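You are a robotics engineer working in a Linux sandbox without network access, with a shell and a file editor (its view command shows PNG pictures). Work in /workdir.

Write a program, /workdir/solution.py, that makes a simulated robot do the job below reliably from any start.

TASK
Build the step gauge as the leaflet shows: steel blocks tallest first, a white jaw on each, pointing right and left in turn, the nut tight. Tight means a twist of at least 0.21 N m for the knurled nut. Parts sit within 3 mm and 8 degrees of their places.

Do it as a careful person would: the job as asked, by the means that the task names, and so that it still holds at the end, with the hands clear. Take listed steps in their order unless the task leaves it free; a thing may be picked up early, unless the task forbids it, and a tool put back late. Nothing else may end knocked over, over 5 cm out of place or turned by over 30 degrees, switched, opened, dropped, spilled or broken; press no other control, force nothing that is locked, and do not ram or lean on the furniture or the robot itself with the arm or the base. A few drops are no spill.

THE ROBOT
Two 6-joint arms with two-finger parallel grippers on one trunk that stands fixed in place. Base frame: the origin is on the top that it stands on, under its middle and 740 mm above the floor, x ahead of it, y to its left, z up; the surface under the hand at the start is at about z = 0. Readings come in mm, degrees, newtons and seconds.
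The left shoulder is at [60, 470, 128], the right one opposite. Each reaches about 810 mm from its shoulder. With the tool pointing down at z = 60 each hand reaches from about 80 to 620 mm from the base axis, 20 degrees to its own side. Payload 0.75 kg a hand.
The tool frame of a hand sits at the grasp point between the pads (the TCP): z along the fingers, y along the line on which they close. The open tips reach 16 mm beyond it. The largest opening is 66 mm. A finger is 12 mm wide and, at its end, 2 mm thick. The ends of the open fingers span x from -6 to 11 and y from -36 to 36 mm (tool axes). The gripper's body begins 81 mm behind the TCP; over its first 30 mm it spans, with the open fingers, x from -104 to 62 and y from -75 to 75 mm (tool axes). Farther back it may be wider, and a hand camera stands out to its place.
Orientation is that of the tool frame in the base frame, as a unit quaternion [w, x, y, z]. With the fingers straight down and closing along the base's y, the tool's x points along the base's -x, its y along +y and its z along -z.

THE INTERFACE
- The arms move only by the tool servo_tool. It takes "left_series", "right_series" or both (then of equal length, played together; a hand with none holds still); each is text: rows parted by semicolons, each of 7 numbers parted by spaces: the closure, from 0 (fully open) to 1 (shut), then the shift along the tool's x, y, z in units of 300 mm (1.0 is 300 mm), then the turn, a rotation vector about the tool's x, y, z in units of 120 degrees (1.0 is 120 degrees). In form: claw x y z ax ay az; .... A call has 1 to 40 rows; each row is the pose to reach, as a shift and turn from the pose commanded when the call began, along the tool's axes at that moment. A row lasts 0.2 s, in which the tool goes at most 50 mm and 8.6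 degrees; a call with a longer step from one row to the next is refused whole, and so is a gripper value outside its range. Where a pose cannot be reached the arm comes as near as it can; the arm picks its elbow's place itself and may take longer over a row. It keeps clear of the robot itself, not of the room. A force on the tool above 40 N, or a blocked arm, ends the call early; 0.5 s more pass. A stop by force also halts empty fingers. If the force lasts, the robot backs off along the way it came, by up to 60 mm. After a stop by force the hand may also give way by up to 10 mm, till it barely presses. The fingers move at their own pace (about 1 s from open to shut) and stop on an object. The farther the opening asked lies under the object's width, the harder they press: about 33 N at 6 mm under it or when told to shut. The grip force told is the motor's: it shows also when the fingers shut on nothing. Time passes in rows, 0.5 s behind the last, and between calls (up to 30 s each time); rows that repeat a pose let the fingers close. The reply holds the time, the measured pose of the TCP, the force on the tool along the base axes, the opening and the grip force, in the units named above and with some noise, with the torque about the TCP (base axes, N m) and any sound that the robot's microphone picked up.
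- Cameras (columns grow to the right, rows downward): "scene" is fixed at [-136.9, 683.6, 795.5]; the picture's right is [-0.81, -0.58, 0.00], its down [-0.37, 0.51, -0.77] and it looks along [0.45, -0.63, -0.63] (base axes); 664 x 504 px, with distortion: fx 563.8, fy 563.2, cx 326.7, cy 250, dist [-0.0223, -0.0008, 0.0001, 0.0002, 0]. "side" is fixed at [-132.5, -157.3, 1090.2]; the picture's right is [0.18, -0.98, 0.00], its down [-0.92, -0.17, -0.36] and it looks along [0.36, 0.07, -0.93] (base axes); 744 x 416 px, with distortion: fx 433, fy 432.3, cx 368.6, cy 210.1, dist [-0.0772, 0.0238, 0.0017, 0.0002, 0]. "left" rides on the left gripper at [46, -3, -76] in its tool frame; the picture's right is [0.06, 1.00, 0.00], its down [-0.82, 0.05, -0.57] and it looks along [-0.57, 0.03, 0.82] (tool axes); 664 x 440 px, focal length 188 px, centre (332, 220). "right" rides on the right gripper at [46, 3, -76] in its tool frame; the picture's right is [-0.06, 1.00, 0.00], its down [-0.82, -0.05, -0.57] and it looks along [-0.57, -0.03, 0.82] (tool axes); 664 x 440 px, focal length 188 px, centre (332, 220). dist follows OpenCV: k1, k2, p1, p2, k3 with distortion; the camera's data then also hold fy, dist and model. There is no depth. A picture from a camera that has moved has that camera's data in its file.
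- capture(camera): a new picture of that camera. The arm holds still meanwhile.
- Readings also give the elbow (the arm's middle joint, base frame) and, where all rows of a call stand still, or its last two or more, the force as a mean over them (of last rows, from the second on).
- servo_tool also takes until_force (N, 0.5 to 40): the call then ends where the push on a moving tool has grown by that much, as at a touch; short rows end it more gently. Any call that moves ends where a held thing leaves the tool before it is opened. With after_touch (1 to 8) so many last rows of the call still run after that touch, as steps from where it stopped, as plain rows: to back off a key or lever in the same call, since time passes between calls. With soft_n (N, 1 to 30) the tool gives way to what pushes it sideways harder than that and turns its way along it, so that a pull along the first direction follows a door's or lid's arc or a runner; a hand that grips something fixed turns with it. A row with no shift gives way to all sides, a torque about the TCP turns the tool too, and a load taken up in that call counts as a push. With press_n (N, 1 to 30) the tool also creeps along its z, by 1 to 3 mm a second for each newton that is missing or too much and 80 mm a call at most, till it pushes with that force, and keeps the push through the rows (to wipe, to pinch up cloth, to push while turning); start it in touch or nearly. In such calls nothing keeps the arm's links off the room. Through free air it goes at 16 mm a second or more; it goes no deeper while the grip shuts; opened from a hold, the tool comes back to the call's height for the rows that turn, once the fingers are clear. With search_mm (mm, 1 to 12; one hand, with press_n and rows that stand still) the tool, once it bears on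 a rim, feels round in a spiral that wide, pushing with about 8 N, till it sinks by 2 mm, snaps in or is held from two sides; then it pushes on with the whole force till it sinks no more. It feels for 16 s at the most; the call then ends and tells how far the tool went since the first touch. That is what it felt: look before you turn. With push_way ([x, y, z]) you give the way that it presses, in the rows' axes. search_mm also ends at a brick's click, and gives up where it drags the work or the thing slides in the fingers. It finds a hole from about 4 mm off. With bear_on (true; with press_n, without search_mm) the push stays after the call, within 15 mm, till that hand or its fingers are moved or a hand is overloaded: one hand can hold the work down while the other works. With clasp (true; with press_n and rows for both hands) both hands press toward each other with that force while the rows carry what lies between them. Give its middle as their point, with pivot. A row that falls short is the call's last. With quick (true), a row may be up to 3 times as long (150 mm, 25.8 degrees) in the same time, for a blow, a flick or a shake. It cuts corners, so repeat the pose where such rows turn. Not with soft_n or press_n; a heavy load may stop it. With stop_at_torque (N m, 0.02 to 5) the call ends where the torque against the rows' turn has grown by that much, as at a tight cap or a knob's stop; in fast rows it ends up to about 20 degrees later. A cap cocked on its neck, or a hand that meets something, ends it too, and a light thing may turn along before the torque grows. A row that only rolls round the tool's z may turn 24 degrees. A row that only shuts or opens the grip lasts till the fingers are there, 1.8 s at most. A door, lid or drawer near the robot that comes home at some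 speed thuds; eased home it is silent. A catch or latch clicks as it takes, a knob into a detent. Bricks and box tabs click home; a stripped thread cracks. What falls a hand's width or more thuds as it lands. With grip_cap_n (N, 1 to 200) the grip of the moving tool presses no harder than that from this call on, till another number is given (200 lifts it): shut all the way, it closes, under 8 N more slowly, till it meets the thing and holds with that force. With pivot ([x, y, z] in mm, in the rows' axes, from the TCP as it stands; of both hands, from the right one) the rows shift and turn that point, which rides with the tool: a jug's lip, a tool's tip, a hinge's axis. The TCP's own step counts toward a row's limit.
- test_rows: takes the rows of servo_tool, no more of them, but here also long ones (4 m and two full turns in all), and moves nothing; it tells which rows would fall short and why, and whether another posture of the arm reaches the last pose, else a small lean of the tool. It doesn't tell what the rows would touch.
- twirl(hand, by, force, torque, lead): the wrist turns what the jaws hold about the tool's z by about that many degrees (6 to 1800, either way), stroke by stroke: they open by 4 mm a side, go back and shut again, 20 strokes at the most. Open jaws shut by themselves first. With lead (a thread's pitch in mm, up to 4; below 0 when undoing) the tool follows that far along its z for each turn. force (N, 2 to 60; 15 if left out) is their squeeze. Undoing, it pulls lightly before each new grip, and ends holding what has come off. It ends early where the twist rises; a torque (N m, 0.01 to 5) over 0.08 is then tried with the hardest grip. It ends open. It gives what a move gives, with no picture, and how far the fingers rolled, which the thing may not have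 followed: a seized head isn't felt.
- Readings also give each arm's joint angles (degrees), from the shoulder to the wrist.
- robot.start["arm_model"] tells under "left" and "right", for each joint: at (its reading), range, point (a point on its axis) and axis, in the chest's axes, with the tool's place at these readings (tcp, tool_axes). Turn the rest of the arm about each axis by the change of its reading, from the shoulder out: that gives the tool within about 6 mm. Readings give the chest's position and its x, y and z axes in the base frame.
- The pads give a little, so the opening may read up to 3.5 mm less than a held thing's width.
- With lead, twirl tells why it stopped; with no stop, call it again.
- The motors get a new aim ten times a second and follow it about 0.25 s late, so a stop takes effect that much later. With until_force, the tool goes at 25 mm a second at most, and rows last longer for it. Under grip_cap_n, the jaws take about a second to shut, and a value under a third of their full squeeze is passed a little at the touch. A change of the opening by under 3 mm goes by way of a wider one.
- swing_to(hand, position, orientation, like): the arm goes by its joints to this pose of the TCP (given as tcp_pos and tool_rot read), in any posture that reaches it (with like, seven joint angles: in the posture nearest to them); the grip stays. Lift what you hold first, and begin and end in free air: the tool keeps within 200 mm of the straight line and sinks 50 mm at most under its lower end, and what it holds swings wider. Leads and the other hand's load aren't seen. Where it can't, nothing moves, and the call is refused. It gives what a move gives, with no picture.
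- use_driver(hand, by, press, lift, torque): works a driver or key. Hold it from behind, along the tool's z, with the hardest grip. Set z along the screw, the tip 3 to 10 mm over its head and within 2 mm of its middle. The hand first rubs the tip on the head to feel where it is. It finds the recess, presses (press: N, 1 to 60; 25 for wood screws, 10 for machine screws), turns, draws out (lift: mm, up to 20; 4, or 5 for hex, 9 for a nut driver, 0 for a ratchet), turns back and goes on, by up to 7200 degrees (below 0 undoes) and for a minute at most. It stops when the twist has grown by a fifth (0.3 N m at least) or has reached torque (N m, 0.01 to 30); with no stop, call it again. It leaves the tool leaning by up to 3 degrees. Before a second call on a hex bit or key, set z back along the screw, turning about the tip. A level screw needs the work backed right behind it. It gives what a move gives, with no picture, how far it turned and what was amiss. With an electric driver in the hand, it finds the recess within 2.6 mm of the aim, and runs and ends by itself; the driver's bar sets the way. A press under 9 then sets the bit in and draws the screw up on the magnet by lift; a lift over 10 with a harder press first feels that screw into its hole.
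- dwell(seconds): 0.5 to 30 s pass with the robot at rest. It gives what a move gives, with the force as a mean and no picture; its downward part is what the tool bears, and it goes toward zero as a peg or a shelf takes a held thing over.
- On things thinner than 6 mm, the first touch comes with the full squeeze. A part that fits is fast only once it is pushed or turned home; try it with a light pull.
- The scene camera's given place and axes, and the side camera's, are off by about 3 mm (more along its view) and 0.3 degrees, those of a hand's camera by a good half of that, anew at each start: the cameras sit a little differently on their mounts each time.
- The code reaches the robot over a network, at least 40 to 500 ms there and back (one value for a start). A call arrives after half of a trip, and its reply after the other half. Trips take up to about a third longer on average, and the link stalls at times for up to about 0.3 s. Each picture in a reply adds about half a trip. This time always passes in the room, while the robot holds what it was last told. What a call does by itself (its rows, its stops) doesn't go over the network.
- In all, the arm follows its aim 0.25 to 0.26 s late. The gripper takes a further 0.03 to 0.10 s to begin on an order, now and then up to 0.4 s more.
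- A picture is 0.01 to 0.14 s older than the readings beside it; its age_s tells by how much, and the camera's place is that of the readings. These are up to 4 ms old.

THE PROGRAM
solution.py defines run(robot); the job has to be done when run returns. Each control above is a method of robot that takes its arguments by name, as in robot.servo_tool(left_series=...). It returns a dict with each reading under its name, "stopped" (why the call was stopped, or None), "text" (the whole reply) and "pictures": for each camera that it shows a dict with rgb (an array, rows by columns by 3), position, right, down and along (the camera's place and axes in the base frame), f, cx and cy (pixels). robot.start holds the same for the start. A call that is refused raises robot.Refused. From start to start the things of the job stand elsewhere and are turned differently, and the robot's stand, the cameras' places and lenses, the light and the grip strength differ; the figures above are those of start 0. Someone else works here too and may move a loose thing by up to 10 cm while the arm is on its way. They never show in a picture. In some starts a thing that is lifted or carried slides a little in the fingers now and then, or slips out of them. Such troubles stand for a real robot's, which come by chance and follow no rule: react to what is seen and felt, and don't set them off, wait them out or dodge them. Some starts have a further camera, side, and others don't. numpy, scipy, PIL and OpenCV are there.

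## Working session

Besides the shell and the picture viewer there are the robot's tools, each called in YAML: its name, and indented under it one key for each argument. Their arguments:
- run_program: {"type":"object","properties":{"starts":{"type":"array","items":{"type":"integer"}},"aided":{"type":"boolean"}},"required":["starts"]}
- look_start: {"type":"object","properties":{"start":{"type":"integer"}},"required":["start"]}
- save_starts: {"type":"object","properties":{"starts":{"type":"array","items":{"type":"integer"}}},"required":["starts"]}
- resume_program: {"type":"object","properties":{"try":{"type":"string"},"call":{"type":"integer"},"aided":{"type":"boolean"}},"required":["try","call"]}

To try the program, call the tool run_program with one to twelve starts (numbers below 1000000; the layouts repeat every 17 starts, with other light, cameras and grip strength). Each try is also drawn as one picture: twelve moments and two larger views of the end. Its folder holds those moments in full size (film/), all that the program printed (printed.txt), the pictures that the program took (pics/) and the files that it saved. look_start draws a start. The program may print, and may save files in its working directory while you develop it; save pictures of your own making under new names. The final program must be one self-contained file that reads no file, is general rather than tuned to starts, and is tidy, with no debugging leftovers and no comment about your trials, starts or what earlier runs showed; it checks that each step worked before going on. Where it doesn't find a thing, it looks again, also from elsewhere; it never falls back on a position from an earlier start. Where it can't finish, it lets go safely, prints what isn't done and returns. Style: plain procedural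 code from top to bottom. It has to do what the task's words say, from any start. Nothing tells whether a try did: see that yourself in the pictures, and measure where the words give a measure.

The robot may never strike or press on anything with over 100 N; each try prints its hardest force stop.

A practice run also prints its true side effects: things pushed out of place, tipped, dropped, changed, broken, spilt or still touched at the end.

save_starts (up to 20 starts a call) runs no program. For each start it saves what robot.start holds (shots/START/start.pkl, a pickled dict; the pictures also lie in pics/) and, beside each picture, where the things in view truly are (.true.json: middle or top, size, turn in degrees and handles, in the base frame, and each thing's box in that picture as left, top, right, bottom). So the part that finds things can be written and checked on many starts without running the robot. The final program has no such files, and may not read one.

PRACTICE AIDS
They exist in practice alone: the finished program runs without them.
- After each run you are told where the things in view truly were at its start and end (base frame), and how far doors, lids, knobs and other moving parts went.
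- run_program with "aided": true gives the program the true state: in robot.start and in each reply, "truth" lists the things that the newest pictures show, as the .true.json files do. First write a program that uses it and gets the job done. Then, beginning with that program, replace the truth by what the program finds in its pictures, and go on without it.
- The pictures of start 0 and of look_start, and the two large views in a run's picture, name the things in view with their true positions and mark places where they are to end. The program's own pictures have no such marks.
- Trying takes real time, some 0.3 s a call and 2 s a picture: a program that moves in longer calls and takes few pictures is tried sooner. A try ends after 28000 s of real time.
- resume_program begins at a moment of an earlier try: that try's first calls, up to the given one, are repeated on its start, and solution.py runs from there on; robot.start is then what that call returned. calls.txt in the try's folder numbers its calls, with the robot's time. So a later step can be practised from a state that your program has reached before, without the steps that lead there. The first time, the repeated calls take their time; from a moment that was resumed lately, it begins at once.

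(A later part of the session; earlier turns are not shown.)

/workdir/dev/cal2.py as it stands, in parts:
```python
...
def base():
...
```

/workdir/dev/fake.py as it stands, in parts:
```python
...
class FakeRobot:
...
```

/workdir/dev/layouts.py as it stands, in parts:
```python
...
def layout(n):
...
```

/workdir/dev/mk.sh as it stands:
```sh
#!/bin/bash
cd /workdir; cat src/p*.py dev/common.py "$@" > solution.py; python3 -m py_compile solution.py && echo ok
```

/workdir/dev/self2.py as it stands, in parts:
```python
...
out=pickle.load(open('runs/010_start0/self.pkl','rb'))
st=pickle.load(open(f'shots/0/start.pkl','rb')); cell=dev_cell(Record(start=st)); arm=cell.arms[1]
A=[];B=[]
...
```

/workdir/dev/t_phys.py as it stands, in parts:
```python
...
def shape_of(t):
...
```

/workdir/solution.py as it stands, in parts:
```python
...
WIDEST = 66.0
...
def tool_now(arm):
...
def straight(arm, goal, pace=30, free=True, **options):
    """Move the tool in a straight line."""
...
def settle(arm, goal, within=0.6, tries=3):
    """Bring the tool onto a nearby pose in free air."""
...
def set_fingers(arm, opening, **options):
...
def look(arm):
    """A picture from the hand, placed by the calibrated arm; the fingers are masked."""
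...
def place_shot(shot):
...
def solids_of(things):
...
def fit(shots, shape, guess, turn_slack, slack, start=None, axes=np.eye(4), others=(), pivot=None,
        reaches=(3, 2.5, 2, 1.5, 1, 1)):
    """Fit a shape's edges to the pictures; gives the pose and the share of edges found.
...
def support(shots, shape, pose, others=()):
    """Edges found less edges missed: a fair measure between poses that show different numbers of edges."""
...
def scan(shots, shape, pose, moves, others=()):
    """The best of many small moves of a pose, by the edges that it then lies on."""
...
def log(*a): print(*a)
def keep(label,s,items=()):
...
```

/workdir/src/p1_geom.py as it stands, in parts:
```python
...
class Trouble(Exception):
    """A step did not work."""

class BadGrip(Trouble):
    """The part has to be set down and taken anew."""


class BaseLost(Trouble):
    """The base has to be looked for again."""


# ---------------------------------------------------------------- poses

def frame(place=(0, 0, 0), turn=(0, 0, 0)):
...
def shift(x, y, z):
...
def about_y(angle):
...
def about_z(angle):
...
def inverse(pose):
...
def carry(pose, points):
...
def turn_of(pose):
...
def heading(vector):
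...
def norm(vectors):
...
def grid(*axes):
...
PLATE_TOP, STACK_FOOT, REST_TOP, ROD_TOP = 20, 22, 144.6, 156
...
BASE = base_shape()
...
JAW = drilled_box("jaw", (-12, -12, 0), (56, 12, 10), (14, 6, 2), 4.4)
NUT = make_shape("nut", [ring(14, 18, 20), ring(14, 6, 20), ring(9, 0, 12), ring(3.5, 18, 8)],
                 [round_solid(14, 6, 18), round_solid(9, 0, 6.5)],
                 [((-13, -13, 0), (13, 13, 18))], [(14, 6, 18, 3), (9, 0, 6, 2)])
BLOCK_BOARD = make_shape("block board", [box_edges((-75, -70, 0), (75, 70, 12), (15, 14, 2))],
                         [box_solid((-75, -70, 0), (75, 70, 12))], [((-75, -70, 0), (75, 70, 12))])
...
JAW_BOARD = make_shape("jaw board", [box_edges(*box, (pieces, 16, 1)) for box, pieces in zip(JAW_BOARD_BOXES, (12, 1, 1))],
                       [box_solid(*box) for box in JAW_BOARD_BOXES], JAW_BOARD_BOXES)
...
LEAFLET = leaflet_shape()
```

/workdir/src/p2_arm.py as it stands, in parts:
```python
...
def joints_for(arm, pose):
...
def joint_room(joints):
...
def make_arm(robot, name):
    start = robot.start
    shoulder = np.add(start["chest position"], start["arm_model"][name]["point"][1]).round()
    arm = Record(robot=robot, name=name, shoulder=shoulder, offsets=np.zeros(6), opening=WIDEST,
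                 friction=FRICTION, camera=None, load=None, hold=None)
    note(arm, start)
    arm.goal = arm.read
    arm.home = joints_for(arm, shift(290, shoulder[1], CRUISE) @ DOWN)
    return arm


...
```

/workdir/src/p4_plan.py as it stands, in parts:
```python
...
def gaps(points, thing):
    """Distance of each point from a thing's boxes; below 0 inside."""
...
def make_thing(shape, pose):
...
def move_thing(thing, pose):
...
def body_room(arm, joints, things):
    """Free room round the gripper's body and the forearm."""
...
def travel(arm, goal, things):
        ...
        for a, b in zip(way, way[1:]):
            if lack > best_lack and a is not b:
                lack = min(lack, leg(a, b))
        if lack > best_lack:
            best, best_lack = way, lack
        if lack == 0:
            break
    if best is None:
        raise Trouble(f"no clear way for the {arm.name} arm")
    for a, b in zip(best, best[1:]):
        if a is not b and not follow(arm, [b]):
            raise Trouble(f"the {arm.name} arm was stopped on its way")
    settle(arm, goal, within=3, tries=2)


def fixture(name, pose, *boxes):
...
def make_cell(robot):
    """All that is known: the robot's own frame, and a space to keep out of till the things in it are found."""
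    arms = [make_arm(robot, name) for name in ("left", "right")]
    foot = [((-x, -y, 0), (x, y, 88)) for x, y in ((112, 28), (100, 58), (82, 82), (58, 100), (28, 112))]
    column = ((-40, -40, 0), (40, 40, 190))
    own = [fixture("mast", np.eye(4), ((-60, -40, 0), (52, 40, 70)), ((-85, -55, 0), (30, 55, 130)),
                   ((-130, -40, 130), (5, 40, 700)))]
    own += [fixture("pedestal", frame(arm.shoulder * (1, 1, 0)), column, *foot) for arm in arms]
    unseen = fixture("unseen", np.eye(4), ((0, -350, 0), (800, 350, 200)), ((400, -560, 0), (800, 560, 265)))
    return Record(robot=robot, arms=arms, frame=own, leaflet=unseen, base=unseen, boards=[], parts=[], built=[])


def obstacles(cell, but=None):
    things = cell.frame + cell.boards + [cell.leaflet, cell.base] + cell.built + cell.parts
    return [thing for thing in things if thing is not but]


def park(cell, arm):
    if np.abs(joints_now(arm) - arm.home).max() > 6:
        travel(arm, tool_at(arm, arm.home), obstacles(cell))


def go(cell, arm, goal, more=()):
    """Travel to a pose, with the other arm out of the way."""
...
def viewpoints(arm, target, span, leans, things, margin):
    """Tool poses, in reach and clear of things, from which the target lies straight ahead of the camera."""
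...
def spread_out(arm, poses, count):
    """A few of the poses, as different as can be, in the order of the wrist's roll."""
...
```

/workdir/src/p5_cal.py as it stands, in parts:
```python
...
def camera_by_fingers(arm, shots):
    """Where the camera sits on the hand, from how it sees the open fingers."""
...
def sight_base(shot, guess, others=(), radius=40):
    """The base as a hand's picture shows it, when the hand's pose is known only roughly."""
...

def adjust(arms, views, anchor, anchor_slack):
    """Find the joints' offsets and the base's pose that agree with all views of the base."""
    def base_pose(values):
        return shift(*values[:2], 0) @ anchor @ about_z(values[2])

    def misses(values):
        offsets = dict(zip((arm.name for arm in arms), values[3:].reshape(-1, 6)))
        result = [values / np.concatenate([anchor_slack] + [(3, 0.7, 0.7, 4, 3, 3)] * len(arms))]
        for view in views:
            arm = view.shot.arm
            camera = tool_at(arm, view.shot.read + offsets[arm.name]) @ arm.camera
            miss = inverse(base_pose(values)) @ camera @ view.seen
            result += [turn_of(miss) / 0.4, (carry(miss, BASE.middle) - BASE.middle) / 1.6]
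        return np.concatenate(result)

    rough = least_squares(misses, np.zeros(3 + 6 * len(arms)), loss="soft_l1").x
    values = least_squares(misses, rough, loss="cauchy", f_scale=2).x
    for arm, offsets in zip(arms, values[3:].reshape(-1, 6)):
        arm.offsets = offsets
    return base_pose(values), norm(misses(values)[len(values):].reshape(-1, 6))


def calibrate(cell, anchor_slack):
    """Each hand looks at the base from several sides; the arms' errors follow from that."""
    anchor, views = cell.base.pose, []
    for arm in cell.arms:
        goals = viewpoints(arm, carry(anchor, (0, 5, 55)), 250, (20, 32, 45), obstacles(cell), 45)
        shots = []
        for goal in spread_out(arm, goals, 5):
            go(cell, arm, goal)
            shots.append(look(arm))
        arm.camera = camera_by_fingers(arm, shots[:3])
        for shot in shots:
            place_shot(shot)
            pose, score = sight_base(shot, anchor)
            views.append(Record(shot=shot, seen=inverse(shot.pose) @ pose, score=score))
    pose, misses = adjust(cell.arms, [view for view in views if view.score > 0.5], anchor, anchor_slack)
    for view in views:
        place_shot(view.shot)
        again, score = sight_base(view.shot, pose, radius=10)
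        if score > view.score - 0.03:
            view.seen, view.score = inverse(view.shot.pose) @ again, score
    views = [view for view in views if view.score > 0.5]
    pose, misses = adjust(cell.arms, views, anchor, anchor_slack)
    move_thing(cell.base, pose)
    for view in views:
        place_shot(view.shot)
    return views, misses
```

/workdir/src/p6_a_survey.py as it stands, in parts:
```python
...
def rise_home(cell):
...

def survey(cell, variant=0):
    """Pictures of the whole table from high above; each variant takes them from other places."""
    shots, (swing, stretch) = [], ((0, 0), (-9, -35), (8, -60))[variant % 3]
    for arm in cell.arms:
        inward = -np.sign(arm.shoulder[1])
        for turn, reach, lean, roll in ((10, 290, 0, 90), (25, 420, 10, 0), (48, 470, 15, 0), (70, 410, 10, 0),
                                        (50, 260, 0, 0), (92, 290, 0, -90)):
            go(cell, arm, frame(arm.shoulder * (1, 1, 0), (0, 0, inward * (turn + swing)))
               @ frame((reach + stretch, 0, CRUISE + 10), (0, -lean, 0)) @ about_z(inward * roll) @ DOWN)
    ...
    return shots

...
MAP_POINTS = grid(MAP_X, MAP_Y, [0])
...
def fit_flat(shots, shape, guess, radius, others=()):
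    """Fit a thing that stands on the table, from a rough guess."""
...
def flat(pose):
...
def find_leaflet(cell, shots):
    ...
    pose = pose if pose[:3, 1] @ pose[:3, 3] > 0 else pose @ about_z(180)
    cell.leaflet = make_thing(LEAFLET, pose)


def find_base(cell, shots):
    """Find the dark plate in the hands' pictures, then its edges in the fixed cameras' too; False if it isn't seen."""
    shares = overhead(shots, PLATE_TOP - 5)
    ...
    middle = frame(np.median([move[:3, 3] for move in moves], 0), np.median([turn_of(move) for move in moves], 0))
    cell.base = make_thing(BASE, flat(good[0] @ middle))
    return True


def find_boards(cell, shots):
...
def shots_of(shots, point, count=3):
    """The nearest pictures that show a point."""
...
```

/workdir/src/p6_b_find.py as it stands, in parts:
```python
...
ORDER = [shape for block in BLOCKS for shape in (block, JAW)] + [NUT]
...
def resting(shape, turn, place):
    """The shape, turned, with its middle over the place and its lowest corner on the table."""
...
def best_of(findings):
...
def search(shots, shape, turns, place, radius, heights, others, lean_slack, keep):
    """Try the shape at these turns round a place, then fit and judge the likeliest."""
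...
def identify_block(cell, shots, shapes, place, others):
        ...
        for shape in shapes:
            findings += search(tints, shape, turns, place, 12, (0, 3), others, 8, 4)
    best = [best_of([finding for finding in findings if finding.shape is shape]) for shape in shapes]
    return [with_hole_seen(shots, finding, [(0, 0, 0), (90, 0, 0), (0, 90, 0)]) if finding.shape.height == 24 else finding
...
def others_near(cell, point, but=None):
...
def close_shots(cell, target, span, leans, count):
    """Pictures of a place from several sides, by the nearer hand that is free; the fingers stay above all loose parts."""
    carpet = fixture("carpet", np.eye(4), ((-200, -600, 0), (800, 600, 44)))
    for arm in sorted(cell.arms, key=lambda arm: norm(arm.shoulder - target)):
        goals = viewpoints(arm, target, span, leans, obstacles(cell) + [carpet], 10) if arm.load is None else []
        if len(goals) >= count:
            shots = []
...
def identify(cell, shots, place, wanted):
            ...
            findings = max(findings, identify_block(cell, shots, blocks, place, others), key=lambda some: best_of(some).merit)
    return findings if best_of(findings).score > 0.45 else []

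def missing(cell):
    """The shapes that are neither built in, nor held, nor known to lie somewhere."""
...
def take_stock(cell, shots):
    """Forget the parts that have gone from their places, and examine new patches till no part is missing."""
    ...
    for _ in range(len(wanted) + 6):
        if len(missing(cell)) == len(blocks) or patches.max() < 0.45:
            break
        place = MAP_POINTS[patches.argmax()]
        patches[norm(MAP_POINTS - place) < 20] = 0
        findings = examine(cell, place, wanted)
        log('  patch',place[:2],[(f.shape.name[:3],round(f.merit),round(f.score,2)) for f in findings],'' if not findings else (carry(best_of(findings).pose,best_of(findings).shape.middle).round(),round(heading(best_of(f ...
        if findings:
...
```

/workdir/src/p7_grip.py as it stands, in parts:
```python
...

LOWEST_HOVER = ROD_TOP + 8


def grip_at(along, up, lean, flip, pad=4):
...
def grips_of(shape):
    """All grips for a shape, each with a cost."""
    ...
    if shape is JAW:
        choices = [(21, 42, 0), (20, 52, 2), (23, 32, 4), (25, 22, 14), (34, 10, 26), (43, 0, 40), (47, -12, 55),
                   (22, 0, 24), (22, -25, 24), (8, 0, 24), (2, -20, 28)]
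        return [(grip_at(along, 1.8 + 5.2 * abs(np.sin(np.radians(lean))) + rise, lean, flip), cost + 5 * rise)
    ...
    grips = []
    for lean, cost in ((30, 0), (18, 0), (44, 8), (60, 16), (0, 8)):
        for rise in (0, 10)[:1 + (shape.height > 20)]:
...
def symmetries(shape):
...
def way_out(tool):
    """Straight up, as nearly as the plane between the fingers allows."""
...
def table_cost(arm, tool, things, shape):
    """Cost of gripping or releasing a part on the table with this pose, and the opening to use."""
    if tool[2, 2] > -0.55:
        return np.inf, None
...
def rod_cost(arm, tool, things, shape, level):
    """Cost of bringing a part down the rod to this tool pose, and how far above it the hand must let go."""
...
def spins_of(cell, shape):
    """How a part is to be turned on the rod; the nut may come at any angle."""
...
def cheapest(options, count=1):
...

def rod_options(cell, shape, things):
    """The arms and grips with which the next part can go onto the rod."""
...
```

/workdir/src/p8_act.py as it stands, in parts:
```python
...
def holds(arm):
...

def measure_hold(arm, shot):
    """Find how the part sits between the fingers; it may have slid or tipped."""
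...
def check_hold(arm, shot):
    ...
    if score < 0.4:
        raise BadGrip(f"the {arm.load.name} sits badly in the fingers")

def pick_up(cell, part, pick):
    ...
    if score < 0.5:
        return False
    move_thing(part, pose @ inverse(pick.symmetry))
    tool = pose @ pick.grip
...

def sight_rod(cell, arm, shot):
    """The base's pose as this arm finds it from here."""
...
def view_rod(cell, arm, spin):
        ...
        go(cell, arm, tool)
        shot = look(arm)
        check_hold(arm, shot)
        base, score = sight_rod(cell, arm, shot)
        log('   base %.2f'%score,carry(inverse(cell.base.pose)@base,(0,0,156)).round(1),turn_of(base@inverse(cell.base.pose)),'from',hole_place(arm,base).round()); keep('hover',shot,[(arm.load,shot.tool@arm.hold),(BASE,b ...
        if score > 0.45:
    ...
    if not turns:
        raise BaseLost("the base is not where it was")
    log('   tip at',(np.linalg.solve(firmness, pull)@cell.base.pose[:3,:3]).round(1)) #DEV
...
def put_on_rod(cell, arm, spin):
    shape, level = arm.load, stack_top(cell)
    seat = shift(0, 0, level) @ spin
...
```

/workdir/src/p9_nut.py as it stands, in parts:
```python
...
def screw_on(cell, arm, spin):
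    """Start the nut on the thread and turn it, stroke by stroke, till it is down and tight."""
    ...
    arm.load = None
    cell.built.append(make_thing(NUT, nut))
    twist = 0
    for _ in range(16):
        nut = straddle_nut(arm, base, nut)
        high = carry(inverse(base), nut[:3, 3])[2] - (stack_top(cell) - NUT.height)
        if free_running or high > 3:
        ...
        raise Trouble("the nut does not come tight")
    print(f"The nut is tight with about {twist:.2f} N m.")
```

```bash
cd /workdir && cp -r src /tmp/src_bak1 && python3 - <<'E'
import re
def sub(f,a,b,n=1):
    s=open(f).read(); assert s.count(a)>=1,(f,a); open(f,'w').write(s.replace(a,b) if n==0 else s.replace(a,b,n))
sub('src/p1_geom.py','''class BadGrip(Trouble):
    """The part has to be set down and taken anew."""


class BaseLost(Trouble):
    """The base has to be looked for again."""


''','')
sub('src/p4_plan.py','''    unseen = fixture("unseen", np.eye(4), ((0, -350, 0), (800, 350, 200)), ((400, -560, 0), (800, 560, 265)))
    return Record(robot=robot, arms=arms, frame=own, leaflet=unseen, base=unseen, boards=[], parts=[], built=[])


def obstacles(cell, but=None):
    things = cell.frame + cell.boards + [cell.leaflet, cell.base] + cell.built + cell.parts
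    return [thing for thing in things if thing is not but]
''','''    unseen = fixture("unseen", np.eye(4), ((0, -350, 0), (800, 350, 200)), ((400, -560, 0), (800, 560, 265)))
    return Record(robot=robot, arms=arms, frame=own, walls=[], leaflet=unseen, base=unseen, boards=[],
                  parts=[], built=[], failed=[], mapped=False, surveys=0)


def obstacles(cell, but=None):
    things = cell.frame + cell.walls + cell.boards + [cell.leaflet, cell.base] + cell.built + cell.parts
    return [thing for thing in things if thing is not but]


def move_base(cell, pose):
    for part in cell.built:
        move_thing(part, pose @ inverse(cell.base.pose) @ part.pose)
    cell.base = make_thing(BASE, pose)
''')
# calibration
s=open('src/p5_cal.py').read()
s=s[:s.index('def calibrate')]+'''def calibrate(cell):
    """Each hand looks at the base from several sides; the arms' errors follow from that."""
    anchor, views = cell.base.pose, []
    for arm in cell.arms:
        goals = viewpoints(arm, carry(anchor, (0, 5, 55)), 250, (20, 32, 45), obstacles(cell), 45)
        if len(goals) < 3:
            raise Trouble(f"the {arm.name} hand cannot look at the base")
        set_fingers(arm, WIDEST)
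        shots = []
        for goal in spread_out(arm, goals, 5):
            go(cell, arm, goal)
            shots.append(look(arm))
        arm.camera = camera_by_fingers(arm, shots[:3])
        for shot in shots:
            place_shot(shot)
            pose, score = sight_base(shot, anchor, solids_of(cell.built))
            views.append(Record(shot=shot, seen=inverse(shot.pose) @ pose, score=score))
    pose, misses = adjust(cell.arms, [view for view in views if view.score > 0.5], anchor)
    for view in views:
        place_shot(view.shot)
        again, score = sight_base(view.shot, pose, solids_of(cell.built), radius=10)
        if score > view.score - 0.03:
            view.seen, view.score = inverse(view.shot.pose) @ again, score
    log('cal',np.array([v.score for v in views])) #DEV
    views = [view for view in views if view.score > 0.5]
    pose, misses = adjust(cell.arms, views, anchor)
    log('  miss',misses.round(1),'moved',(pose-anchor)[:2,3],*[a.offsets.round(1) for a in cell.arms]) #DEV
    if any(sum(view.shot.arm is arm and miss < 5 for view, miss in zip(views, misses)) < 3 for arm in cell.arms):
        for arm in cell.arms:
            arm.offsets = np.zeros(6)
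        raise Trouble("the views of the base do not agree")
    move_base(cell, pose)
'''
s=s.replace('def adjust(arms, views, anchor, anchor_slack):','def adjust(arms, views, anchor):').replace('np.concatenate([anchor_slack] + ','np.concatenate([(6, 6, 2)] + ')
open('src/p5_cal.py','w').write(s)
f='src/p6_a_survey.py'
sub(f,'''def survey(cell, variant=0):
    """Pictures of the whole table from high above; each variant takes them from other places."""
    shots, (swing, stretch) = [], ((0, 0), (-9, -35), (8, -60))[variant % 3]
    for arm in cell.arms:
''','''def survey(cell):
    """Pictures of the whole table from high above, each time from other places."""
    shots, (swing, stretch) = [], ((0, 0), (-9, -35), (8, -60))[cell.surveys % 3]
    cell.surveys += 1
    for arm in cell.arms:
        park(cell, arm)
        set_fingers(arm, WIDEST)
''')
sub(f,'''    cell.leaflet = make_thing(LEAFLET, pose)
''','''    fitted, score = fit_flat(shots_of(shots, pose[:3, 3]), LEAFLET, pose, 14)
    log('leaflet %.2f'%score,pose[:2,3],fitted[:2,3].round(),round(heading(fitted[:,0]))) #DEV
    cell.leaflet = make_thing(LEAFLET, flat(fitted) if score > 0.5 else pose)
    back = cell.leaflet.high[0]
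    cell.walls = [fixture("wall", np.eye(4), box) for box in (
        ((back, -700, 0), (back + 99, 700, 800)), ((0, -700, 0), (800, -580, 800)), ((0, 580, 0), (800, 700, 800)))]
''')
sub(f,'''then its edges in the fixed cameras' too; False if it isn't seen."""''','''then its edges in the fixed cameras' too."""''')
sub(f,'''        return False
    moves = [inverse(good[0])''','''        raise Trouble("the base is not to be seen")
    moves = [inverse(good[0])''')
sub(f,'''    cell.base = make_thing(BASE, flat(good[0] @ middle))
    return True
''','''    move_base(cell, flat(good[0] @ middle))
''')
s=open(f).read().rstrip('\n')+'\n'; open(f,'w').write(s)
f='src/p6_b_find.py'
sub(f,'''            findings += search(tints, shape, turns, place, 12, (0, 3), others, 8, 4)
''','''            for finding in search(tints, shape, turns, place, 12, (0, 3), others, 8, 4):
                finding.merit *= 0.9
                if np.abs(finding.pose[2, :3]).max() < 0.975:
                    findings.append(finding)
''')
sub(f,'best_of(findings).score > 0.45 else []','best_of(findings).score > 0.4 else []')
sub(f,'''        if len(missing(cell)) == len(blocks) or patches.max() < 0.45:
''','''        if patches.max() < (0.45 if len(missing(cell)) > len(blocks) else 0.65):
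''')
sub(f,'''        place = MAP_POINTS[patches.argmax()]
''','''        place = MAP_POINTS[patches.argmax()]
        strength=patches.max() #DEV
''')
sub(f,"log('  patch',place[:2],","log('  patch %.2f'%strength,place[:2],")
sub(f,'''    for arm in sorted(cell.arms, key=lambda arm: norm(arm.shoulder - target)):
        goals = viewpoints(arm, target, span, leans, obstacles(cell) + [carpet], 10) if arm.load is None else []
''','''    for arm in sorted(cell.arms, key=lambda arm: norm(arm.shoulder - target)):
        goals = viewpoints(arm, target, span, leans, obstacles(cell) + [carpet], 10)
''')
sub(f,'by the nearer hand that is free;','by the nearer hand;')
s=open(f).read().lstrip('\n'); open(f,'w').write('\n\n'+s.rstrip('\n')+'\n')

f='src/p7_grip.py'
s=open(f).read()
s=s[:s.index('def rod_options')]+'''def doubt(cell, arm, kind):
    return 12 * cell.failed.count((arm.name, kind))


def rod_options(cell, shape, things):
    """The arms and grips with which the next part can go onto the rod."""
    level, options = stack_top(cell), []
    for arm, (kind, (grip, cost)) in itertools.product(cell.arms, enumerate(grips_of(shape))):
        for spin in spins_of(cell, shape):
            more, drop = rod_cost(arm, cell.base.pose @ shift(0, 0, level) @ spin @ grip, things, shape, level)
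            options.append(Record(arm=arm, kind=kind, grip=grip, spin=spin, drop=drop, cost=cost + more))
    best = {}
    for option in cheapest(options, None):
        best.setdefault((option.arm.name, option.kind), option)
    return best


def pick_options(cell, part):
    things, options = obstacles(cell, but=part), []
    for arm, (kind, (grip, cost)) in itertools.product(cell.arms, enumerate(grips_of(part.shape))):
        for symmetry in symmetries(part.shape):
            more, opening = table_cost(arm, part.pose @ symmetry @ grip, things, part.shape)
            options.append(Record(part=part, arm=arm, kind=kind, grip=grip, symmetry=symmetry, opening=opening,
                                  cost=cost + more + doubt(cell, arm, kind)))
    return options


def stack_top(cell):
    return STACK_FOOT + int(sum(part.shape.height for part in cell.built))


def relay_plan(cell, part, picks, rods):
    """A free spot where one grip can set the part down and one that suits the rod can take it up."""
    shape, things, plans = part.shape, obstacles(cell, but=part), []
    puts = list({(pick.arm.name, pick.kind): pick for pick in picks[::-1]}.values())
    puts, takes = cheapest(puts, 6), cheapest(rods.values(), 6)
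    spins = symmetries(shape)[::3] if shape is NUT else symmetries(shape)[:len(symmetries(shape)) // 2]
    middle = (part.pose[:3, 3] + cell.base.pose[:3, 3]) / 2
    spots = grid(np.arange(90, 421, 30), np.arange(-300, 301, 30), [0])
    rooms = np.min([gaps(spots, thing) for thing in things], 0)
    order = np.argsort(np.abs(spots[:, 1]) + 0.5 * norm(spots - middle) - 2 * np.minimum(rooms, 90))
    for spot in spots[order][rooms[order] > norm(shape.high[:2] - shape.middle[:2]) + 12][:40]:
        for angle in range(0, 360, 30):
            pose = frame(spot, (0, 0, angle)) @ frame(-shape.middle * (1, 1, 0))
            put = cheapest(Record(pick=pick, cost=pick.cost + table_cost(pick.arm, pose @ pick.grip, things, shape)[0])
                           for pick in puts)
            if put:
                costs = [rod.cost + table_cost(rod.arm, pose @ spin @ rod.grip, things, shape)[0]
                         for rod in takes for spin in spins]
                plans.append(Record(pick=put[0].pick, spot=pose, rod=None, cost=put[0].cost + min(costs + [500])))
        if sum(plan.cost < 500 for plan in plans) > 8:
            break
    return cheapest(plans)


def plan_for(cell, parts):
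    """How to get one of these like parts a step nearer: straight onto the rod, or by way of a spot on the table."""
    shape = parts[0].shape
    picks = cheapest((pick for part in parts for pick in pick_options(cell, part)), None)
    if not picks:
        raise Trouble(f"the {shape.name} cannot be gripped")
    handiest = picks[0].part
    rods = rod_options(cell, shape, obstacles(cell, but=handiest))
    if not rods:
        raise Trouble(f"no hand can put the {shape.name} on the rod")
    plans = cheapest(Record(pick=pick, rod=rods[pick.arm.name, pick.kind], spot=None,
                            cost=pick.cost + rods[pick.arm.name, pick.kind].cost)
                     for pick in picks if (pick.arm.name, pick.kind) in rods)
    if not plans or plans[0].cost > cheapest(rods.values())[0].cost + 40:
        relays = relay_plan(cell, handiest, [pick for pick in picks if pick.part is handiest], rods)
        plans = plans if plans and (not relays or plans[0].cost < relays[0].cost + 5) else relays
    if not plans:
        raise Trouble(f"no way to bring the {shape.name} to the rod")
    return plans[0]
'''
open(f,'w').write('\n\n'+s.lstrip('\n'))

f='src/p8_act.py'
s=open(f).read()
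a=s.index('def measure_hold'); b=s.index('def sight_rod')
s=s[:a]+'''def measure_hold(arm, shot, slips, slack):
    """The likeliest pose of the held part, and its score, of fits begun at these slides and tilts between the pads."""
    shape, guess = arm.load, shot.tool @ arm.hold
    pads = carry(inverse(arm.hold), (4, 0, 9))
    starts = [shot.tool @ shift(4 + x, 0, 9 + z) @ about_y(tip) @ shift(-4, 0, -9) @ arm.hold for x, z, tip in slips]
    fits = [fit([shot], shape, guess, (0.4, 4 * slack, 0.4), (2 * slack, 0.4, 2 * slack), start, shot.tool,
                pivot=pads, reaches=(4, 3, 2, 1.5, 1, 1)) for start in starts]
    return max(fits, key=lambda result: support([shot], shape, result[0])
               - 0.2 / slack * norm(turn_of(result[0] @ inverse(guess))))


def check_hold(arm, shot):
    """Find how the part sits between the fingers, where it may have slid or tipped; False if that isn't clear."""
    h0=arm.hold #DEV
    if not holds(arm):
        name, arm.load = arm.load.name, None
        raise Trouble(f"the {name} has left the fingers")
    pose, score = measure_hold(arm, shot, grid((0, -2.5, 2.5), (0, 3), (0, -8, 8)), 1)
    if score < 0.55:
        far_pose, far_score = measure_hold(arm, shot, grid(range(-10, 11, 5), (-4, 1, 6), range(-36, 37, 12)), 4)
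        log('   wide %.2f %.2f'%(score,far_score)); keep('wide',shot,[(arm.load,pose),(arm.load,far_pose)]) #DEV
        if far_score > score + 0.08:
            pose, score = far_pose, far_score
    if score > 0.4:
        arm.hold = inverse(shot.tool) @ pose
    log('   hold %.2f'%score,(arm.hold-h0)[:3,3].round(1),'tip %.1f'%turn_of(arm.hold@inverse(h0))[1],'w',arm.width) #DEV
    return score > 0.4


def sight_part(cell, arm, pick):
    """Look at the part from over it, and correct its pose; a part that isn't there is forgotten."""
    part, shot = pick.part, look(arm)
    others, steps = others_near(cell, part.middle, part), np.arange(-9, 9.1, 1)
    start, _ = scan([shot], part.shape, part.pose, grid(steps, steps, [0]), others)
    pose, score = fit([shot], part.shape, start, (0.7, 0.7, 2), (4, 4, 1.2), others=others)
    log('  sight %.2f'%score,(pose-part.pose)[:3,3].round(1),turn_of(pose@inverse(part.pose)).round(1)); keep('pick',shot,[(part.shape,pose)]) #DEV
    if score < 0.45:
        forget(cell, part)
        raise Trouble(f"the {part.shape.name} is not where it was")
    move_thing(part, pose)


def forget(cell, part):
    """Blocks are told apart by comparing them, so a doubt about one is a doubt about all."""
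    blocks = [other for other in cell.parts if other.shape is not JAW and other.shape is not NUT]
    doubtful = blocks if any(part is block for block in blocks) else [part]
    cell.parts = [other for other in cell.parts if not any(other is one for one in doubtful)]


def pick_up(cell, pick):
    arm, part = pick.arm, pick.part
    tool = part.pose @ pick.symmetry @ pick.grip
    up = way_out(tool)
    set_fingers(arm, pick.opening)
    go(cell, arm, frame(40 * up) @ tool)
    sight_part(cell, arm, pick)
    tool = part.pose @ pick.symmetry @ pick.grip
    straight(arm, frame(14 * up) @ tool, pace=15)
    settle(arm, frame(14 * up) @ tool, within=1, tries=2)
    straight(arm, tool, pace=8)
    settle(arm, tool, within=1.2, tries=1)
    arm.load, arm.hold = part.shape, inverse(pick.grip)
    arm.hold[[0, 2], 3] = (inverse(tool_now(arm)) @ part.pose @ pick.symmetry)[[0, 2], 3]
    log('  at grip',(inverse(tool)@tool_now(arm))[:3,3].round(1),arm.reply[arm.name+'_force'],arm.reply['stopped']) #DEV
    set_fingers(arm, 0)
    if holds(arm):
        straight(arm, frame(35 * up) @ tool, pace=12, free=False)
    if not holds(arm):
        log('  width',arm.width) #DEV
        arm.load = None
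        set_fingers(arm, max(pick.opening, min(WIDEST, arm.width + 10)))
        forget(cell, part)
        raise Trouble(f"the fingers did not get the {part.shape.name}")
    cell.parts = [other for other in cell.parts if other is not part]


def put_down(cell, arm, spot):
    go(cell, arm, shift(0, 0, 30) @ spot @ inverse(arm.hold))
    check_hold(arm, look(arm))
    tool = spot @ inverse(arm.hold)
    straight(arm, shift(0, 0, 10) @ tool, pace=15)
    straight(arm, shift(0, 0, -1) @ tool, pace=6)
    cell.parts.append(make_thing(arm.load, spot))
    set_fingers(arm, 2 * arm.load.high[1] + 18)
    arm.load = None
    straight(arm, shift(0, 0, 40) @ tool, pace=15, free=False)


def set_aside(cell, arm):
    """Put the held part on a free spot, from where it can be taken anew."""
    check_hold(arm, look(arm))
    part = make_thing(arm.load, tool_now(arm) @ arm.hold)
    held = Record(arm=arm, kind=None, grip=inverse(arm.hold), cost=0)
    plans = relay_plan(cell, part, [held], rod_options(cell, part.shape, obstacles(cell)))
    if not plans:
        raise Trouble(f"no spot to set the {part.shape.name} down")
    put_down(cell, arm, plans[0].spot)


'''+s[b:]
s=s.replace('raise BadGrip','raise Trouble')
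s=s.replace('''        shot = look(arm)
        check_hold(arm, shot)
        base, score''','''        shot = look(arm)
        if not check_hold(arm, shot):
            raise Trouble(f"the {arm.load.name} sits badly in the fingers")
        base, score''')
s=s.replace('''        raise BaseLost("the base is not where it was")''','''        cell.mapped = False
        raise Trouble("the base is not where it was")''')
s=s.rstrip('\n')+'''
    keep('after',look(arm),[(shape,base@seat),(BASE,base)]) #DEV
'''
open(f,'w').write('\n\n'+s.lstrip('\n'))
f='src/p9_nut.py'
sub(f,'''    cell.built.append(make_thing(NUT, nut))
    twist = 0''','''    twist = 0''')
sub(f,"(stack_top(cell) - NUT.height)","stack_top(cell)")
sub(f,'''    print(f"The nut is tight''','''    cell.built.append(make_thing(NUT, nut))
    print(f"The nut is tight''')
s=open(f).read(); open(f,'w').write('\n\n'+s.strip('\n')+'\n')
open('src/p9_z_job.py','w').write('''

# ---------------------------------------------------------------- the job

def map_table(cell):
    """Find the base, learn the arms' errors from it, then find all else."""
    shots = survey(cell)
    find_leaflet(cell, shots)
    find_base(cell, shots)
    calibrate(cell)
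    for shot in shots:
        place_shot(shot)
    for s in shots: keep('survey',s) #DEV
    find_leaflet(cell, shots)
    find_boards(cell, shots)
    cell.mapped = True
    take_stock(cell, shots)


def bring(cell, parts):
    """Take one of the parts to the rod, or to a spot from where it is handier."""
    plan = plan_for(cell, parts)
    arm = plan.pick.arm
    g=plan.pick.grip; log('PLAN t%d'%max(a.reply['t'] for a in cell.arms),parts[0].shape.name,plan.pick.part.middle.round(),arm.name,'lean',round(heading((-g[2,2],-g[0,2]))),'flip',int(g[0,0]>0),'cost %.0f'%plan.cost,'open',plan.pick.opening,'relay %s'%plan.spot[:2,3].round() if plan.rod is None else 'drop %d'%plan.rod.drop) #DEV
    cell.failed.append((arm.name, plan.pick.kind))
    pick_up(cell, plan.pick)
    if plan.rod is None:
        put_down(cell, arm, plan.spot)
    elif arm.load is NUT:
        screw_on(cell, arm, plan.rod.spin)
    else:
        put_on_rod(cell, arm, plan.rod.spin)
    cell.failed.pop()


def next_move(cell, shape):
    loaded = [arm for arm in cell.arms if arm.load is not None]
    parts = [part for part in cell.parts if part.shape is shape]
    if loaded:
        set_aside(cell, loaded[0])
    elif not cell.mapped:
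        map_table(cell)
    elif not parts:
        take_stock(cell, survey(cell))
    else:
        bring(cell, parts)


def back_off(cell):
    """Raise each hand straight up from whatever it is near."""
    for arm in cell.arms:
        if arm.load is None and arm.opening < 30:
            set_fingers(arm, 40)
        tool = tool_now(arm)
        height = ROD_TOP + 50 if norm((tool - cell.base.pose)[:2, 3]) < 80 else 80
        if tool[2, 3] < height:
            straight(arm, shift(0, 0, height - tool[2, 3]) @ tool, pace=8, free=False)


def add_part(cell, shape):
    """Work till one more part is on the rod."""
    count, cell.failed = len(cell.built), []
    for _ in range(14):
        try:
            next_move(cell, shape)
        except (Trouble, cell.robot.Refused) as trouble:
            print(f"Trying again: {trouble}.")
            back_off(cell)
        if len(cell.built) > count:
            return
    raise Trouble(f"the {shape.name} could not be put on")


def clear_hands(cell):
    for arm in cell.arms:
        if arm.load is not None:
            set_aside(cell, arm)
        park(cell, arm)


def run(robot):
    cell = make_cell(robot)
    try:
        rise_home(cell)
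        for shape in ORDER:
            add_part(cell, shape)
    except (Trouble, robot.Refused) as trouble:
        print(f"Stopped: {trouble}.")
    try:
        clear_hands(cell)
    except (Trouble, robot.Refused) as trouble:
        print(f"The hands are not back: {trouble}.")
    undone = [shape.name for shape in ORDER[len(cell.built):]]
    print("Not put on: " + ", ".join(undone) + "." if undone else "The step gauge is built.")
    log('END t%d cpu %d'%(max(a.reply['t'] for a in cell.arms),time.process_time())) #DEV
''')
E
ls src; dev/mk.sh; python3 -m pyflakes solution.py 2>/dev/null | head
```

```text
p1_geom.py
p2_arm.py
p3_see.py
p4_plan.py
p5_cal.py
p6_a_survey.py
p6_b_find.py
p7_grip.py
p8_act.py
p9_nut.py
p9_z_job.py
ok
```

```bash
cd /workdir && cat > dev/plan1.py <<'E'
exec(open('/workdir/dev/load.py').read()); exec(open('/workdir/dev/fake.py').read()); exec(open('/workdir/dev/t_phys.py').read().split('def dev_setup')[0])
sys.path.insert(0,'/workdir'); from dev.layouts import layout
fl=lambda t:shift(*t['centre'][:2],0)@about_z(t['yaw'])
def true_cell(n):
    cell=make_cell(FakeRobot(n)); T=layout(n)
    cell.base=make_thing(BASE,fl([t for t in T if t['name']=='step gauge base'][0]))
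    lf=[t for t in T if 'leaflet' in t['name']] or [dict(centre=[564,-121],yaw=-91) if n==0 else dict(centre=[481,-21],yaw=-78) if n==16 else dict(centre=[560,0],yaw=-90)]
    cell.leaflet=make_thing(LEAFLET,fl(lf[0]))
    cell.walls=[fixture("wall", np.eye(4), box) for box in (((cell.leaflet.high[0], -700, 0), (cell.leaflet.high[0] + 99, 700, 800)), ((0, -700, 0), (800, -580, 800)), ((0, 580, 0), (800, 700, 800)))]
    for t in T:
        if 'board' in t['name']: cell.boards.append(make_thing(JAW_BOARD if 'jaw' in t['name'] else BLOCK_BOARD,fl(t)))
        elif shape_of(t):
            s=shape_of(t); c=list(t['centre']); 
            if s is JAW and t['tilt']: c[2]=21
            cell.parts.append(make_thing(s,frame(c,(0,0,t['yaw']))@about_y(90 if t['tilt']==90 else 0)@frame(-s.middle)))
    return cell
def tag(g): return '%d/%d'%(round(heading((-g[2,2],-g[0,2]))),int(g[0,0]>0))
if __name__=='__main__':
  for n in map(int,sys.argv[1:]):
    cell=true_cell(n); out=[]; t0=time.time()
    for shape in ORDER:
        o=shape.name[:2]
        try:
            for k in range(4):
                plan=plan_for(cell,[p for p in cell.parts if p.shape is shape]); pk=plan.pick
                o+=' %s%s'%(pk.arm.name[0],tag(pk.grip)); cell.parts=[p for p in cell.parts if p is not pk.part]
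                if plan.rod: o+='d%d:%.0f'%(plan.rod.drop,plan.cost); break
                cell.parts.append(make_thing(shape,plan.spot))
        except Trouble as e: o+=' !!'+str(e)
        cell.built.append(make_thing(shape,cell.base.pose@shift(0,0,stack_top(cell))@spins_of(cell,shape)[0])); out.append(o)
    print(n,' | '.join(out),'%.0fs'%(time.time()-t0))
E
(OMP_NUM_THREADS=1 python3 dev/plan1.py 0 1 2 3 4 5 6 7 8 > /tmp/a.txt 2>&1 & OMP_NUM_THREADS=1 python3 dev/plan1.py 9 10 11 12 13 14 15 16 > /tmp/b.txt 2>&1; wait); cat /tmp/a.txt /tmp/b.txt
```

```text
0 30 r30/1d0:20 | ja r42/1d0:21 | 24 r30/1d0:19 | ja r42/0d0:17 | 18 r44/1d0:40 | ja r32/1d0:30 | 12 r18/1d0:12 | ja l32/1d0:20 | nu r0/1d0:12 17s
1 30 l30/1d0:20 | ja r32/1d0:18 | 24 l18/1d0:14 | ja l42/1d0:16 | 18 l18/1d0:9 | ja r32/1d0:18 | 12 l18/1d0:9 | ja r32/0 l42/1d0:17 | nu r0/1d0:34 20s
2 30 l18/1 r30/1d0:16 | ja r32/1 l32/1d0:21 | 24 l30/1 r30/1d0:11 | ja r42/1d0:12 | 18 l18/1 r18/1d0:10 | ja r32/0 l32/1d0:21 | 12 r18/1d0:11 | ja r22/1d0:35 | nu r0/1d0:10 40s
3 30 l30/1d0:16 | ja r32/1d0:25 | 24 l30/1d0:13 | ja l32/1d0:20 | 18 l18/1d0:9 | ja r32/1d0:19 | 12 l18/1d0:8 | ja r32/1 l42/1d0:16 | nu r0/1 l0/1d0:7 16s
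4 30 r44/1d0:33 | ja l32/1d0:17 | 24 l18/1d0:18 | ja r32/1d0:22 | 18 l44/1 r18/1d0:9 | ja r32/0 l42/1d0:11 | 12 r30/1d0:9 | ja r0/0 r32/1d0:22 | nu r0/1d0:15 20s
5 30 l44/0d0:53 | ja l32/1d0:19 | 24 l30/1d0:15 | ja r42/1d0:11 | 18 l18/1d0:10 | ja r32/1 l42/1d0:15 | 12 l18/1d0:11 | ja r42/1d0:13 | nu r0/1 l0/1d0:7 20s
6 30 l18/1 r30/1d0:16 | ja r42/1d0:9 | 24 l18/1d0:17 | ja r32/1 l32/1d0:18 | 18 l18/1d0:14 | ja r42/1d0:10 | 12 l18/1d0:13 | ja r32/1 l32/1d0:17 | nu r0/1d0:7 29s
7 30 l30/1d0:20 | ja r32/0 l42/1d0:13 | 24 l30/1d0:22 | ja r32/1d0:26 | 18 l18/1d0:12 | ja r32/1 l42/1d0:11 | 12 l18/1d0:11 | ja r0/0 r42/1d0:14 | nu r0/1 l0/1d0:7 28s
8 30 l18/1d12:70 | ja r42/0d0:13 | 24 l18/1d0:26 | ja l42/1d0:21 | 18 !!no way to bring the 18 mm block to the rod | ja r42/0d0:14 | 12 l18/1d0:9 | ja l22/1d0:41 | nu r0/1 l0/1d0:7 15s
9 30 l30/1d0:21 | ja l42/1d0:11 | 24 l30/1d0:17 | ja l42/1d0:16 | 18 l18/1d0:10 | ja r42/0d0:15 | 12 l18/1d0:9 | ja l42/1d0:18 | nu r0/1 l0/1d0:10 21s
10 30 l30/1 r30/1d0:16 | ja r32/1 l42/1d0:15 | 24 l18/1 r30/1d0:11 | ja r32/1d0:18 | 18 l18/1 r30/1d0:11 | ja r32/1 l42/1d0:14 | 12 r30/1d0:11 | ja r42/1d0:16 | nu r0/1d0:8 37s
11 30 l44/1 r30/1d0:16 | ja r32/0 l42/1d0:16 | 24 l18/1d0:19 | ja r42/1d0:16 | 18 l18/1d0:15 | ja r32/1 l42/1d0:18 | 12 l18/1d0:14 | ja r0/1 r42/1d0:13 | nu r0/1d0:23 32s
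12 30 l30/1d0:19 | ja l22/1d0:46 | 24 l30/1d0:17 | ja r42/1d0:14 | 18 l18/1d0:11 | ja l42/1d0:23 | 12 l18/1d0:10 | ja r22/1d0:36 | nu r-20/1 r0/1d0:8 16s
13 30 l18/1 r30/1d0:32 | ja l32/1d0:27 | 24 l18/1d0:22 | ja r42/1d0:13 | 18 l44/1 l18/1d0:18 | ja l32/1d0:29 | 12 l18/1d0:18 | ja r32/0d0:43 | nu r0/1 l0/1d0:11 24s
14 30 l30/1d0:18 | ja l42/1d0:14 | 24 l30/1d0:13 | ja r42/1d0:12 | 18 l18/1d0:10 | ja r32/1 l42/1d0:12 | 12 l30/1d0:13 | ja r42/1d0:14 | nu r0/1 l0/1d0:9 18s
15 30 l18/1 r30/1d0:15 | ja r32/1 r32/0 r32/1 r32/1 | 24 l18/1 r30/1d0:11 | ja r42/1d0:15 | 18 l18/1 r30/1d0:13 | ja r32/1 r32/1 r32/1 r32/1 | 12 l18/1 r30/1d0:10 | ja r42/1d0:12 | nu r0/1d0:12 44s
16 30 l18/1d12:69 | ja r32/1d0:24 | 24 l18/1d0:29 | ja l42/1d0:16 | 18 l18/1d0:11 | ja r42/1d0:22 | 12 l18/1d0:11 | ja r0/0 l42/1d0:12 | nu r0/1d0:13 18s
```

```bash
cd /workdir && cat > dev/plan2.py <<'E'
import sys; args=sys.argv[1:]; sys.argv=sys.argv[:1]
exec(open('/workdir/dev/plan1.py').read())
cell=true_cell(int(args[0]))
for shape in ORDER:
    if shape is JAW:
        R=rod_options(cell,shape,obstacles(cell))
        print(stack_top(cell),[(o.arm.name[0],tag(o.grip),round(carry(o.grip,(4,0,15.3))[0]),o.drop,round(o.cost)) for o in R.values()])
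        for arm in cell.arms:
            for g,c in grips_of(JAW)[::2]:
                j=joints_for(arm,cell.base.pose@shift(0,0,stack_top(cell))@spins_of(cell,shape)[0]@g)
                if joint_room(j)>-8 and stack_top(cell)==52: print('   ',arm.name,tag(g),round(carry(g,(4,0,15.3))[0]),j.round(),round(body_room(arm,j,obstacles(cell))))
    cell.built.append(make_thing(shape,cell.base.pose@shift(0,0,stack_top(cell))@spins_of(cell,shape)[0]))
E
OMP_NUM_THREADS=1 python3 dev/plan2.py 15
```

```text
52 [('r', '-12/0', 47, 30, 174), ('r', '-12/0', 47, 36, 175), ('r', '-12/1', 47, 42, 213), ('r', '-12/1', 47, 42, 220)]
    left 42/0 21 [-46.  57.  37. -42.  90. -83.] -1
    left 42/1 21 [-46.  57.  37. -42.  90.  96.] 45
    left 52/0 20 [-43.  60.  38. -51.  91. -79.] -16
    left 52/1 20 [-44.  59.  38. -51.  91. 100.] 15
    left 32/0 23 [-48.  56.  36. -32.  90. -87.] 13
    left 32/1 23 [-49.  56.  35. -32.  90.  92.] 45
    left 22/0 25 [-51.  56.  33. -22.  91. -91.] -1
    left 22/1 25 [-52.  56.  32. -22.  91.  88.] 31
    left 10/0 34 [-55.  57.  29. -10.  94. -94.] -2
    left 10/1 34 [-55.  57.  28. -10.  94.  85.] 20
    left 0/0 43 [-57.  59.  25.   0.  97. -96.] -2
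    left 0/1 43 [-58.  59.  23.  -0.  98.  83.] 11
    right 10/0 34 [ 54.  52.  38.   3. 100.  15.] -2
    right 10/1 34 [  54.   49.   43.    3.   97. -165.] 20
    right 0/0 43 [55. 43. 54. -0. 83. 16.] -2
    right 0/1 43 [  55.   41.   58.    0.   81. -164.] 11
    right -12/0 47 [56. 34. 71. -4. 64. 18.] -2
    right -12/1 47 [  56.   32.   74.   -4.   62. -161.] 1
    right 0/0 22 [55. 38. 63. -0. 79. 16.] -3
    right 0/1 22 [  56.   36.   66.    0.   77. -163.] -2
    right -25/0 22 [ 59.  22.  94. -13.  41.  28.] -4
    right -25/1 22 [  59.   21.   96.  -13.   40. -152.] -2
    right 0/0 8 [56. 35. 69. -0. 76. 17.] -2
    right 0/1 8 [  56.   33.   71.    0.   75. -163.] -4
    right -20/0 2 [59. 21. 94. -9. 47. 25.] 8
    right -20/1 2 [  59.   20.   96.  -10.   45. -154.] 0
86 [('r', '42/1', 21, 0, 9), ('r', '32/1', 23, 0, 10), ('r', '42/0', 21, 0, 10), ('r', '32/0', 23, 0, 11), ('r', '52/0', 20, 0, 13), ('r', '52/1', 20, 0, 13), ('r', '22/1', 25, 0, 18), ('r', '42/1', 21, 0, 21), ('r', '42/0', 21, 0, 22), ('r', '32/1', 23, 0, 22), ('r', '32/0', 23, 0, 24), ('r', '22/0', 25, 0, 24), ('r', '52/0', 20, 0, 26), ('r', '52/1', 20, 0, 26), ('r', '10/1', 34, 0, 30), ('r', '22/1', 25, 0, 31), ('r', '22/0', 25, 0, 36), ('r', '10/0', 34, 0, 41), ('r', '10/1', 34, 0, 42), ('r', '0/1', 43, 0, 45), ('r', '10/0', 34, 0, 53), ('r', '0/1', 43, 0, 58), ('r', '0/0', 43, 0, 60), ('r', '0/0', 43, 0, 72), ('r', '-12/0', 47, 0, 91), ('r', '-12/1', 47, 6, 97), ('r', '-12/1', 47, 12, 99), ('r', '-12/0', 47, 0, 101), ('r', '0/1', 22, 42, 173), ('r', '0/0', 22, 42, 188)]
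114 [('r', '-12/0', 47, 0, 60), ('r', '-12/0', 47, 0, 73), ('r', '-12/1', 47, 0, 79), ('r', '-12/1', 47, 0, 92)]
136 [('r', '42/1', 21, 0, 6), ('r', '42/0', 21, 0, 6), ('r', '32/1', 23, 0, 8), ('r', '32/0', 23, 0, 10), ('r', '52/1', 20, 0, 11), ('r', '52/0', 20, 0, 11), ('r', '22/1', 25, 0, 17), ('r', '42/1', 21, 0, 18), ('r', '42/0', 21, 0, 19), ('r', '32/1', 23, 0, 21), ('r', '32/0', 23, 0, 23), ('r', '22/0', 25, 0, 23), ('r', '52/1', 20, 0, 23), ('r', '52/0', 20, 0, 23), ('r', '10/1', 34, 0, 29), ('r', '22/1', 25, 0, 30), ('r', '0/1', 22, 0, 33), ('r', '22/0', 25, 0, 35), ('r', '10/0', 34, 0, 39), ('r', '10/1', 34, 0, 41), ('r', '0/1', 22, 0, 43), ('r', '0/1', 43, 0, 44), ('r', '0/0', 22, 0, 47), ('r', '10/0', 34, 0, 51), ('r', '0/1', 43, 0, 56), ('r', '0/0', 43, 0, 57), ('r', '0/0', 22, 0, 58), ('r', '-12/1', 47, 0, 61), ('r', '0/0', 43, 0, 69), ('r', '-12/1', 47, 0, 74), ('r', '-12/0', 47, 0, 78), ('r', '-12/0', 47, 0, 90)]
```

```bash
cd /workdir && python3 - <<'E'
import pickle
print(pickle.load(open('shots/0/start.pkl','rb'))['arm_model']['left']['range'])
def sub(f,a,b,n=1):
    s=open(f).read(); assert s.count(a)>=1,(f,a); open(f,'w').write(s.replace(a,b) if n==0 else s.replace(a,b,n))
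f='src/p7_grip.py'
sub(f,'''(34, 10, 26), (43, 0, 40), (47, -12, 55),
                   (22, 0, 24), (22, -25, 24), (8, 0, 24), (2, -20, 28)]''','''(34, 10, 26), (43, 0, 40), (47, -12, 55),
                   (36, 0, 32), (41, -6, 42), (22, 0, 24), (22, -25, 24), (8, 0, 24), (2, -20, 28)]''')
sub(f,'((30, 0), (18, 0), (44, 8), (60, 16), (0, 8))','((30, 0), (18, 0), (44, 8), (53, 12), (62, 18), (0, 8), (80, 30))')
sub(f,'''            options.append(Record(arm=arm, kind=kind, grip=grip, spin=spin, drop=drop, cost=cost + more))''','''            options.append(Record(arm=arm, kind=kind, grip=grip, spin=spin, drop=drop, more=more, cost=cost + more))''')
sub(f,'''cost=pick.cost + rods[pick.arm.name, pick.kind].cost)''','''cost=pick.cost + rods[pick.arm.name, pick.kind].more)''')
s=open(f).read()
a=s.index('def relay_plan'); b=s.index('def plan_for')
s=s[:a]+'''def relay_plan(cell, part, picks, rods):
    """A free spot where one grip can set the part down and one that suits the rod can take it up.

    The part is stood upright if any of the grips can do that, else it is laid on its side."""
    shape, things, plans = part.shape, obstacles(cell, but=part), []
    puts, takes = {(pick.arm.name, pick.kind): pick for pick in picks[::-1]}, cheapest(rods.values(), 6)
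    rests = [np.eye(4), about_y(-90)][:1 if shape is JAW else 2]
    for rest in rests:
        fitting = cheapest((pick for pick in puts.values() if (rest @ pick.grip)[2, 2] < STEEP), 6)
        for spot in free_spots(part, things, cell.base):
            for angle in range(0, 360, 30):
                pose = resting(shape, about_z(angle) @ rest, spot)
                put = cheapest(Record(pick=pick, cost=pick.cost + table_cost(pick.arm, pose @ pick.grip, things, shape)[0])
                               for pick in fitting)
                if put:
                    costs = [rod.cost + table_cost(rod.arm, pose @ symmetry @ rod.grip, things, shape)[0]
                             for rod in takes for symmetry in symmetries(shape)]
                    plans.append(Record(pick=put[0].pick, spot=pose, rod=None, cost=put[0].cost + min(costs + [500])))
            if sum(plan.cost < 500 for plan in plans) > 8:
                break
        if plans:
            break
    return cheapest(plans)


'''+s[b:]
s=s.replace('''def relay_plan''','''def free_spots(part, things, base):
    """Roomy places on the table, those in reach of both hands and on the way to the base first."""
    spots = grid(np.arange(90, 421, 30), np.arange(-300, 301, 30), [0])
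    rooms = np.min([gaps(spots, thing) for thing in things], 0)
    order = np.argsort(np.abs(spots[:, 1]) + 0.5 * norm(spots - (part.middle + base.middle) / 2) - 2 * np.minimum(rooms, 90))
    return spots[order][rooms[order] > norm(part.shape.high[:2] - part.shape.middle[:2]) + 12][:40]


def relay_plan''')
s=s.replace('''    if tool[2, 2] > -0.55:''','''    if tool[2, 2] > STEEP:''').replace('''LOWEST_HOVER = ROD_TOP + 8
''','''LOWEST_HOVER = ROD_TOP + 8
STEEP = -0.55  # at the table, the fingers must point down by this much at least
''')
open(f,'w').write(s)
E
(OMP_NUM_THREADS=1 python3 dev/plan1.py 8 13 > /tmp/a.txt 2>&1 & OMP_NUM_THREADS=1 python3 dev/plan1.py 15 5 > /tmp/b.txt 2>&1; wait); cat /tmp/a.txt /tmp/b.txt; dev/mk.sh
```

```text
[[-175.0, 175.0], [-104.0, 70.0], [0.0, 0.0], [2.0, 178.0], [-175.0, 175.0], [-105.0, 126.0], [-175.0, 175.0]]
8 30 l18/1d12:60 | ja r42/0d0:13 | 24 l18/1d0:26 | ja l32/1d0:17 | 18 l53/1 l18/1d0:9 | ja r32/0d0:11 | 12 l18/1d0:9 | ja l22/1d0:27 | nu r0/1 l0/1d0:7 25s
13 30 l18/1 r44/1d0:26 | ja l32/1d0:23 | 24 l18/1d0:22 | ja r42/1d0:13 | 18 l44/1 l18/1d0:18 | ja l32/1d0:25 | 12 l18/1d0:18 | ja r32/0d0:39 | nu r0/1 l0/1d0:11 29s
15 30 r44/1d0:43 | ja r-6/0d30:151 | 24 l18/1 r30/1d0:11 | ja r32/1d0:13 | 18 l18/1 r30/1d0:9 | ja r-6/0d0:52 | 12 l18/1 r18/1d0:9 | ja r42/1d0:11 | nu r0/1d0:12 27s
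5 30 l53/1d0:35 | ja l32/1d0:15 | 24 l30/1d0:15 | ja r42/1d0:11 | 18 l18/1d0:10 | ja l0/0d0:45 | 12 l18/1d0:11 | ja r42/1d0:11 | nu r0/1 l0/1d0:7 22s
ok
```

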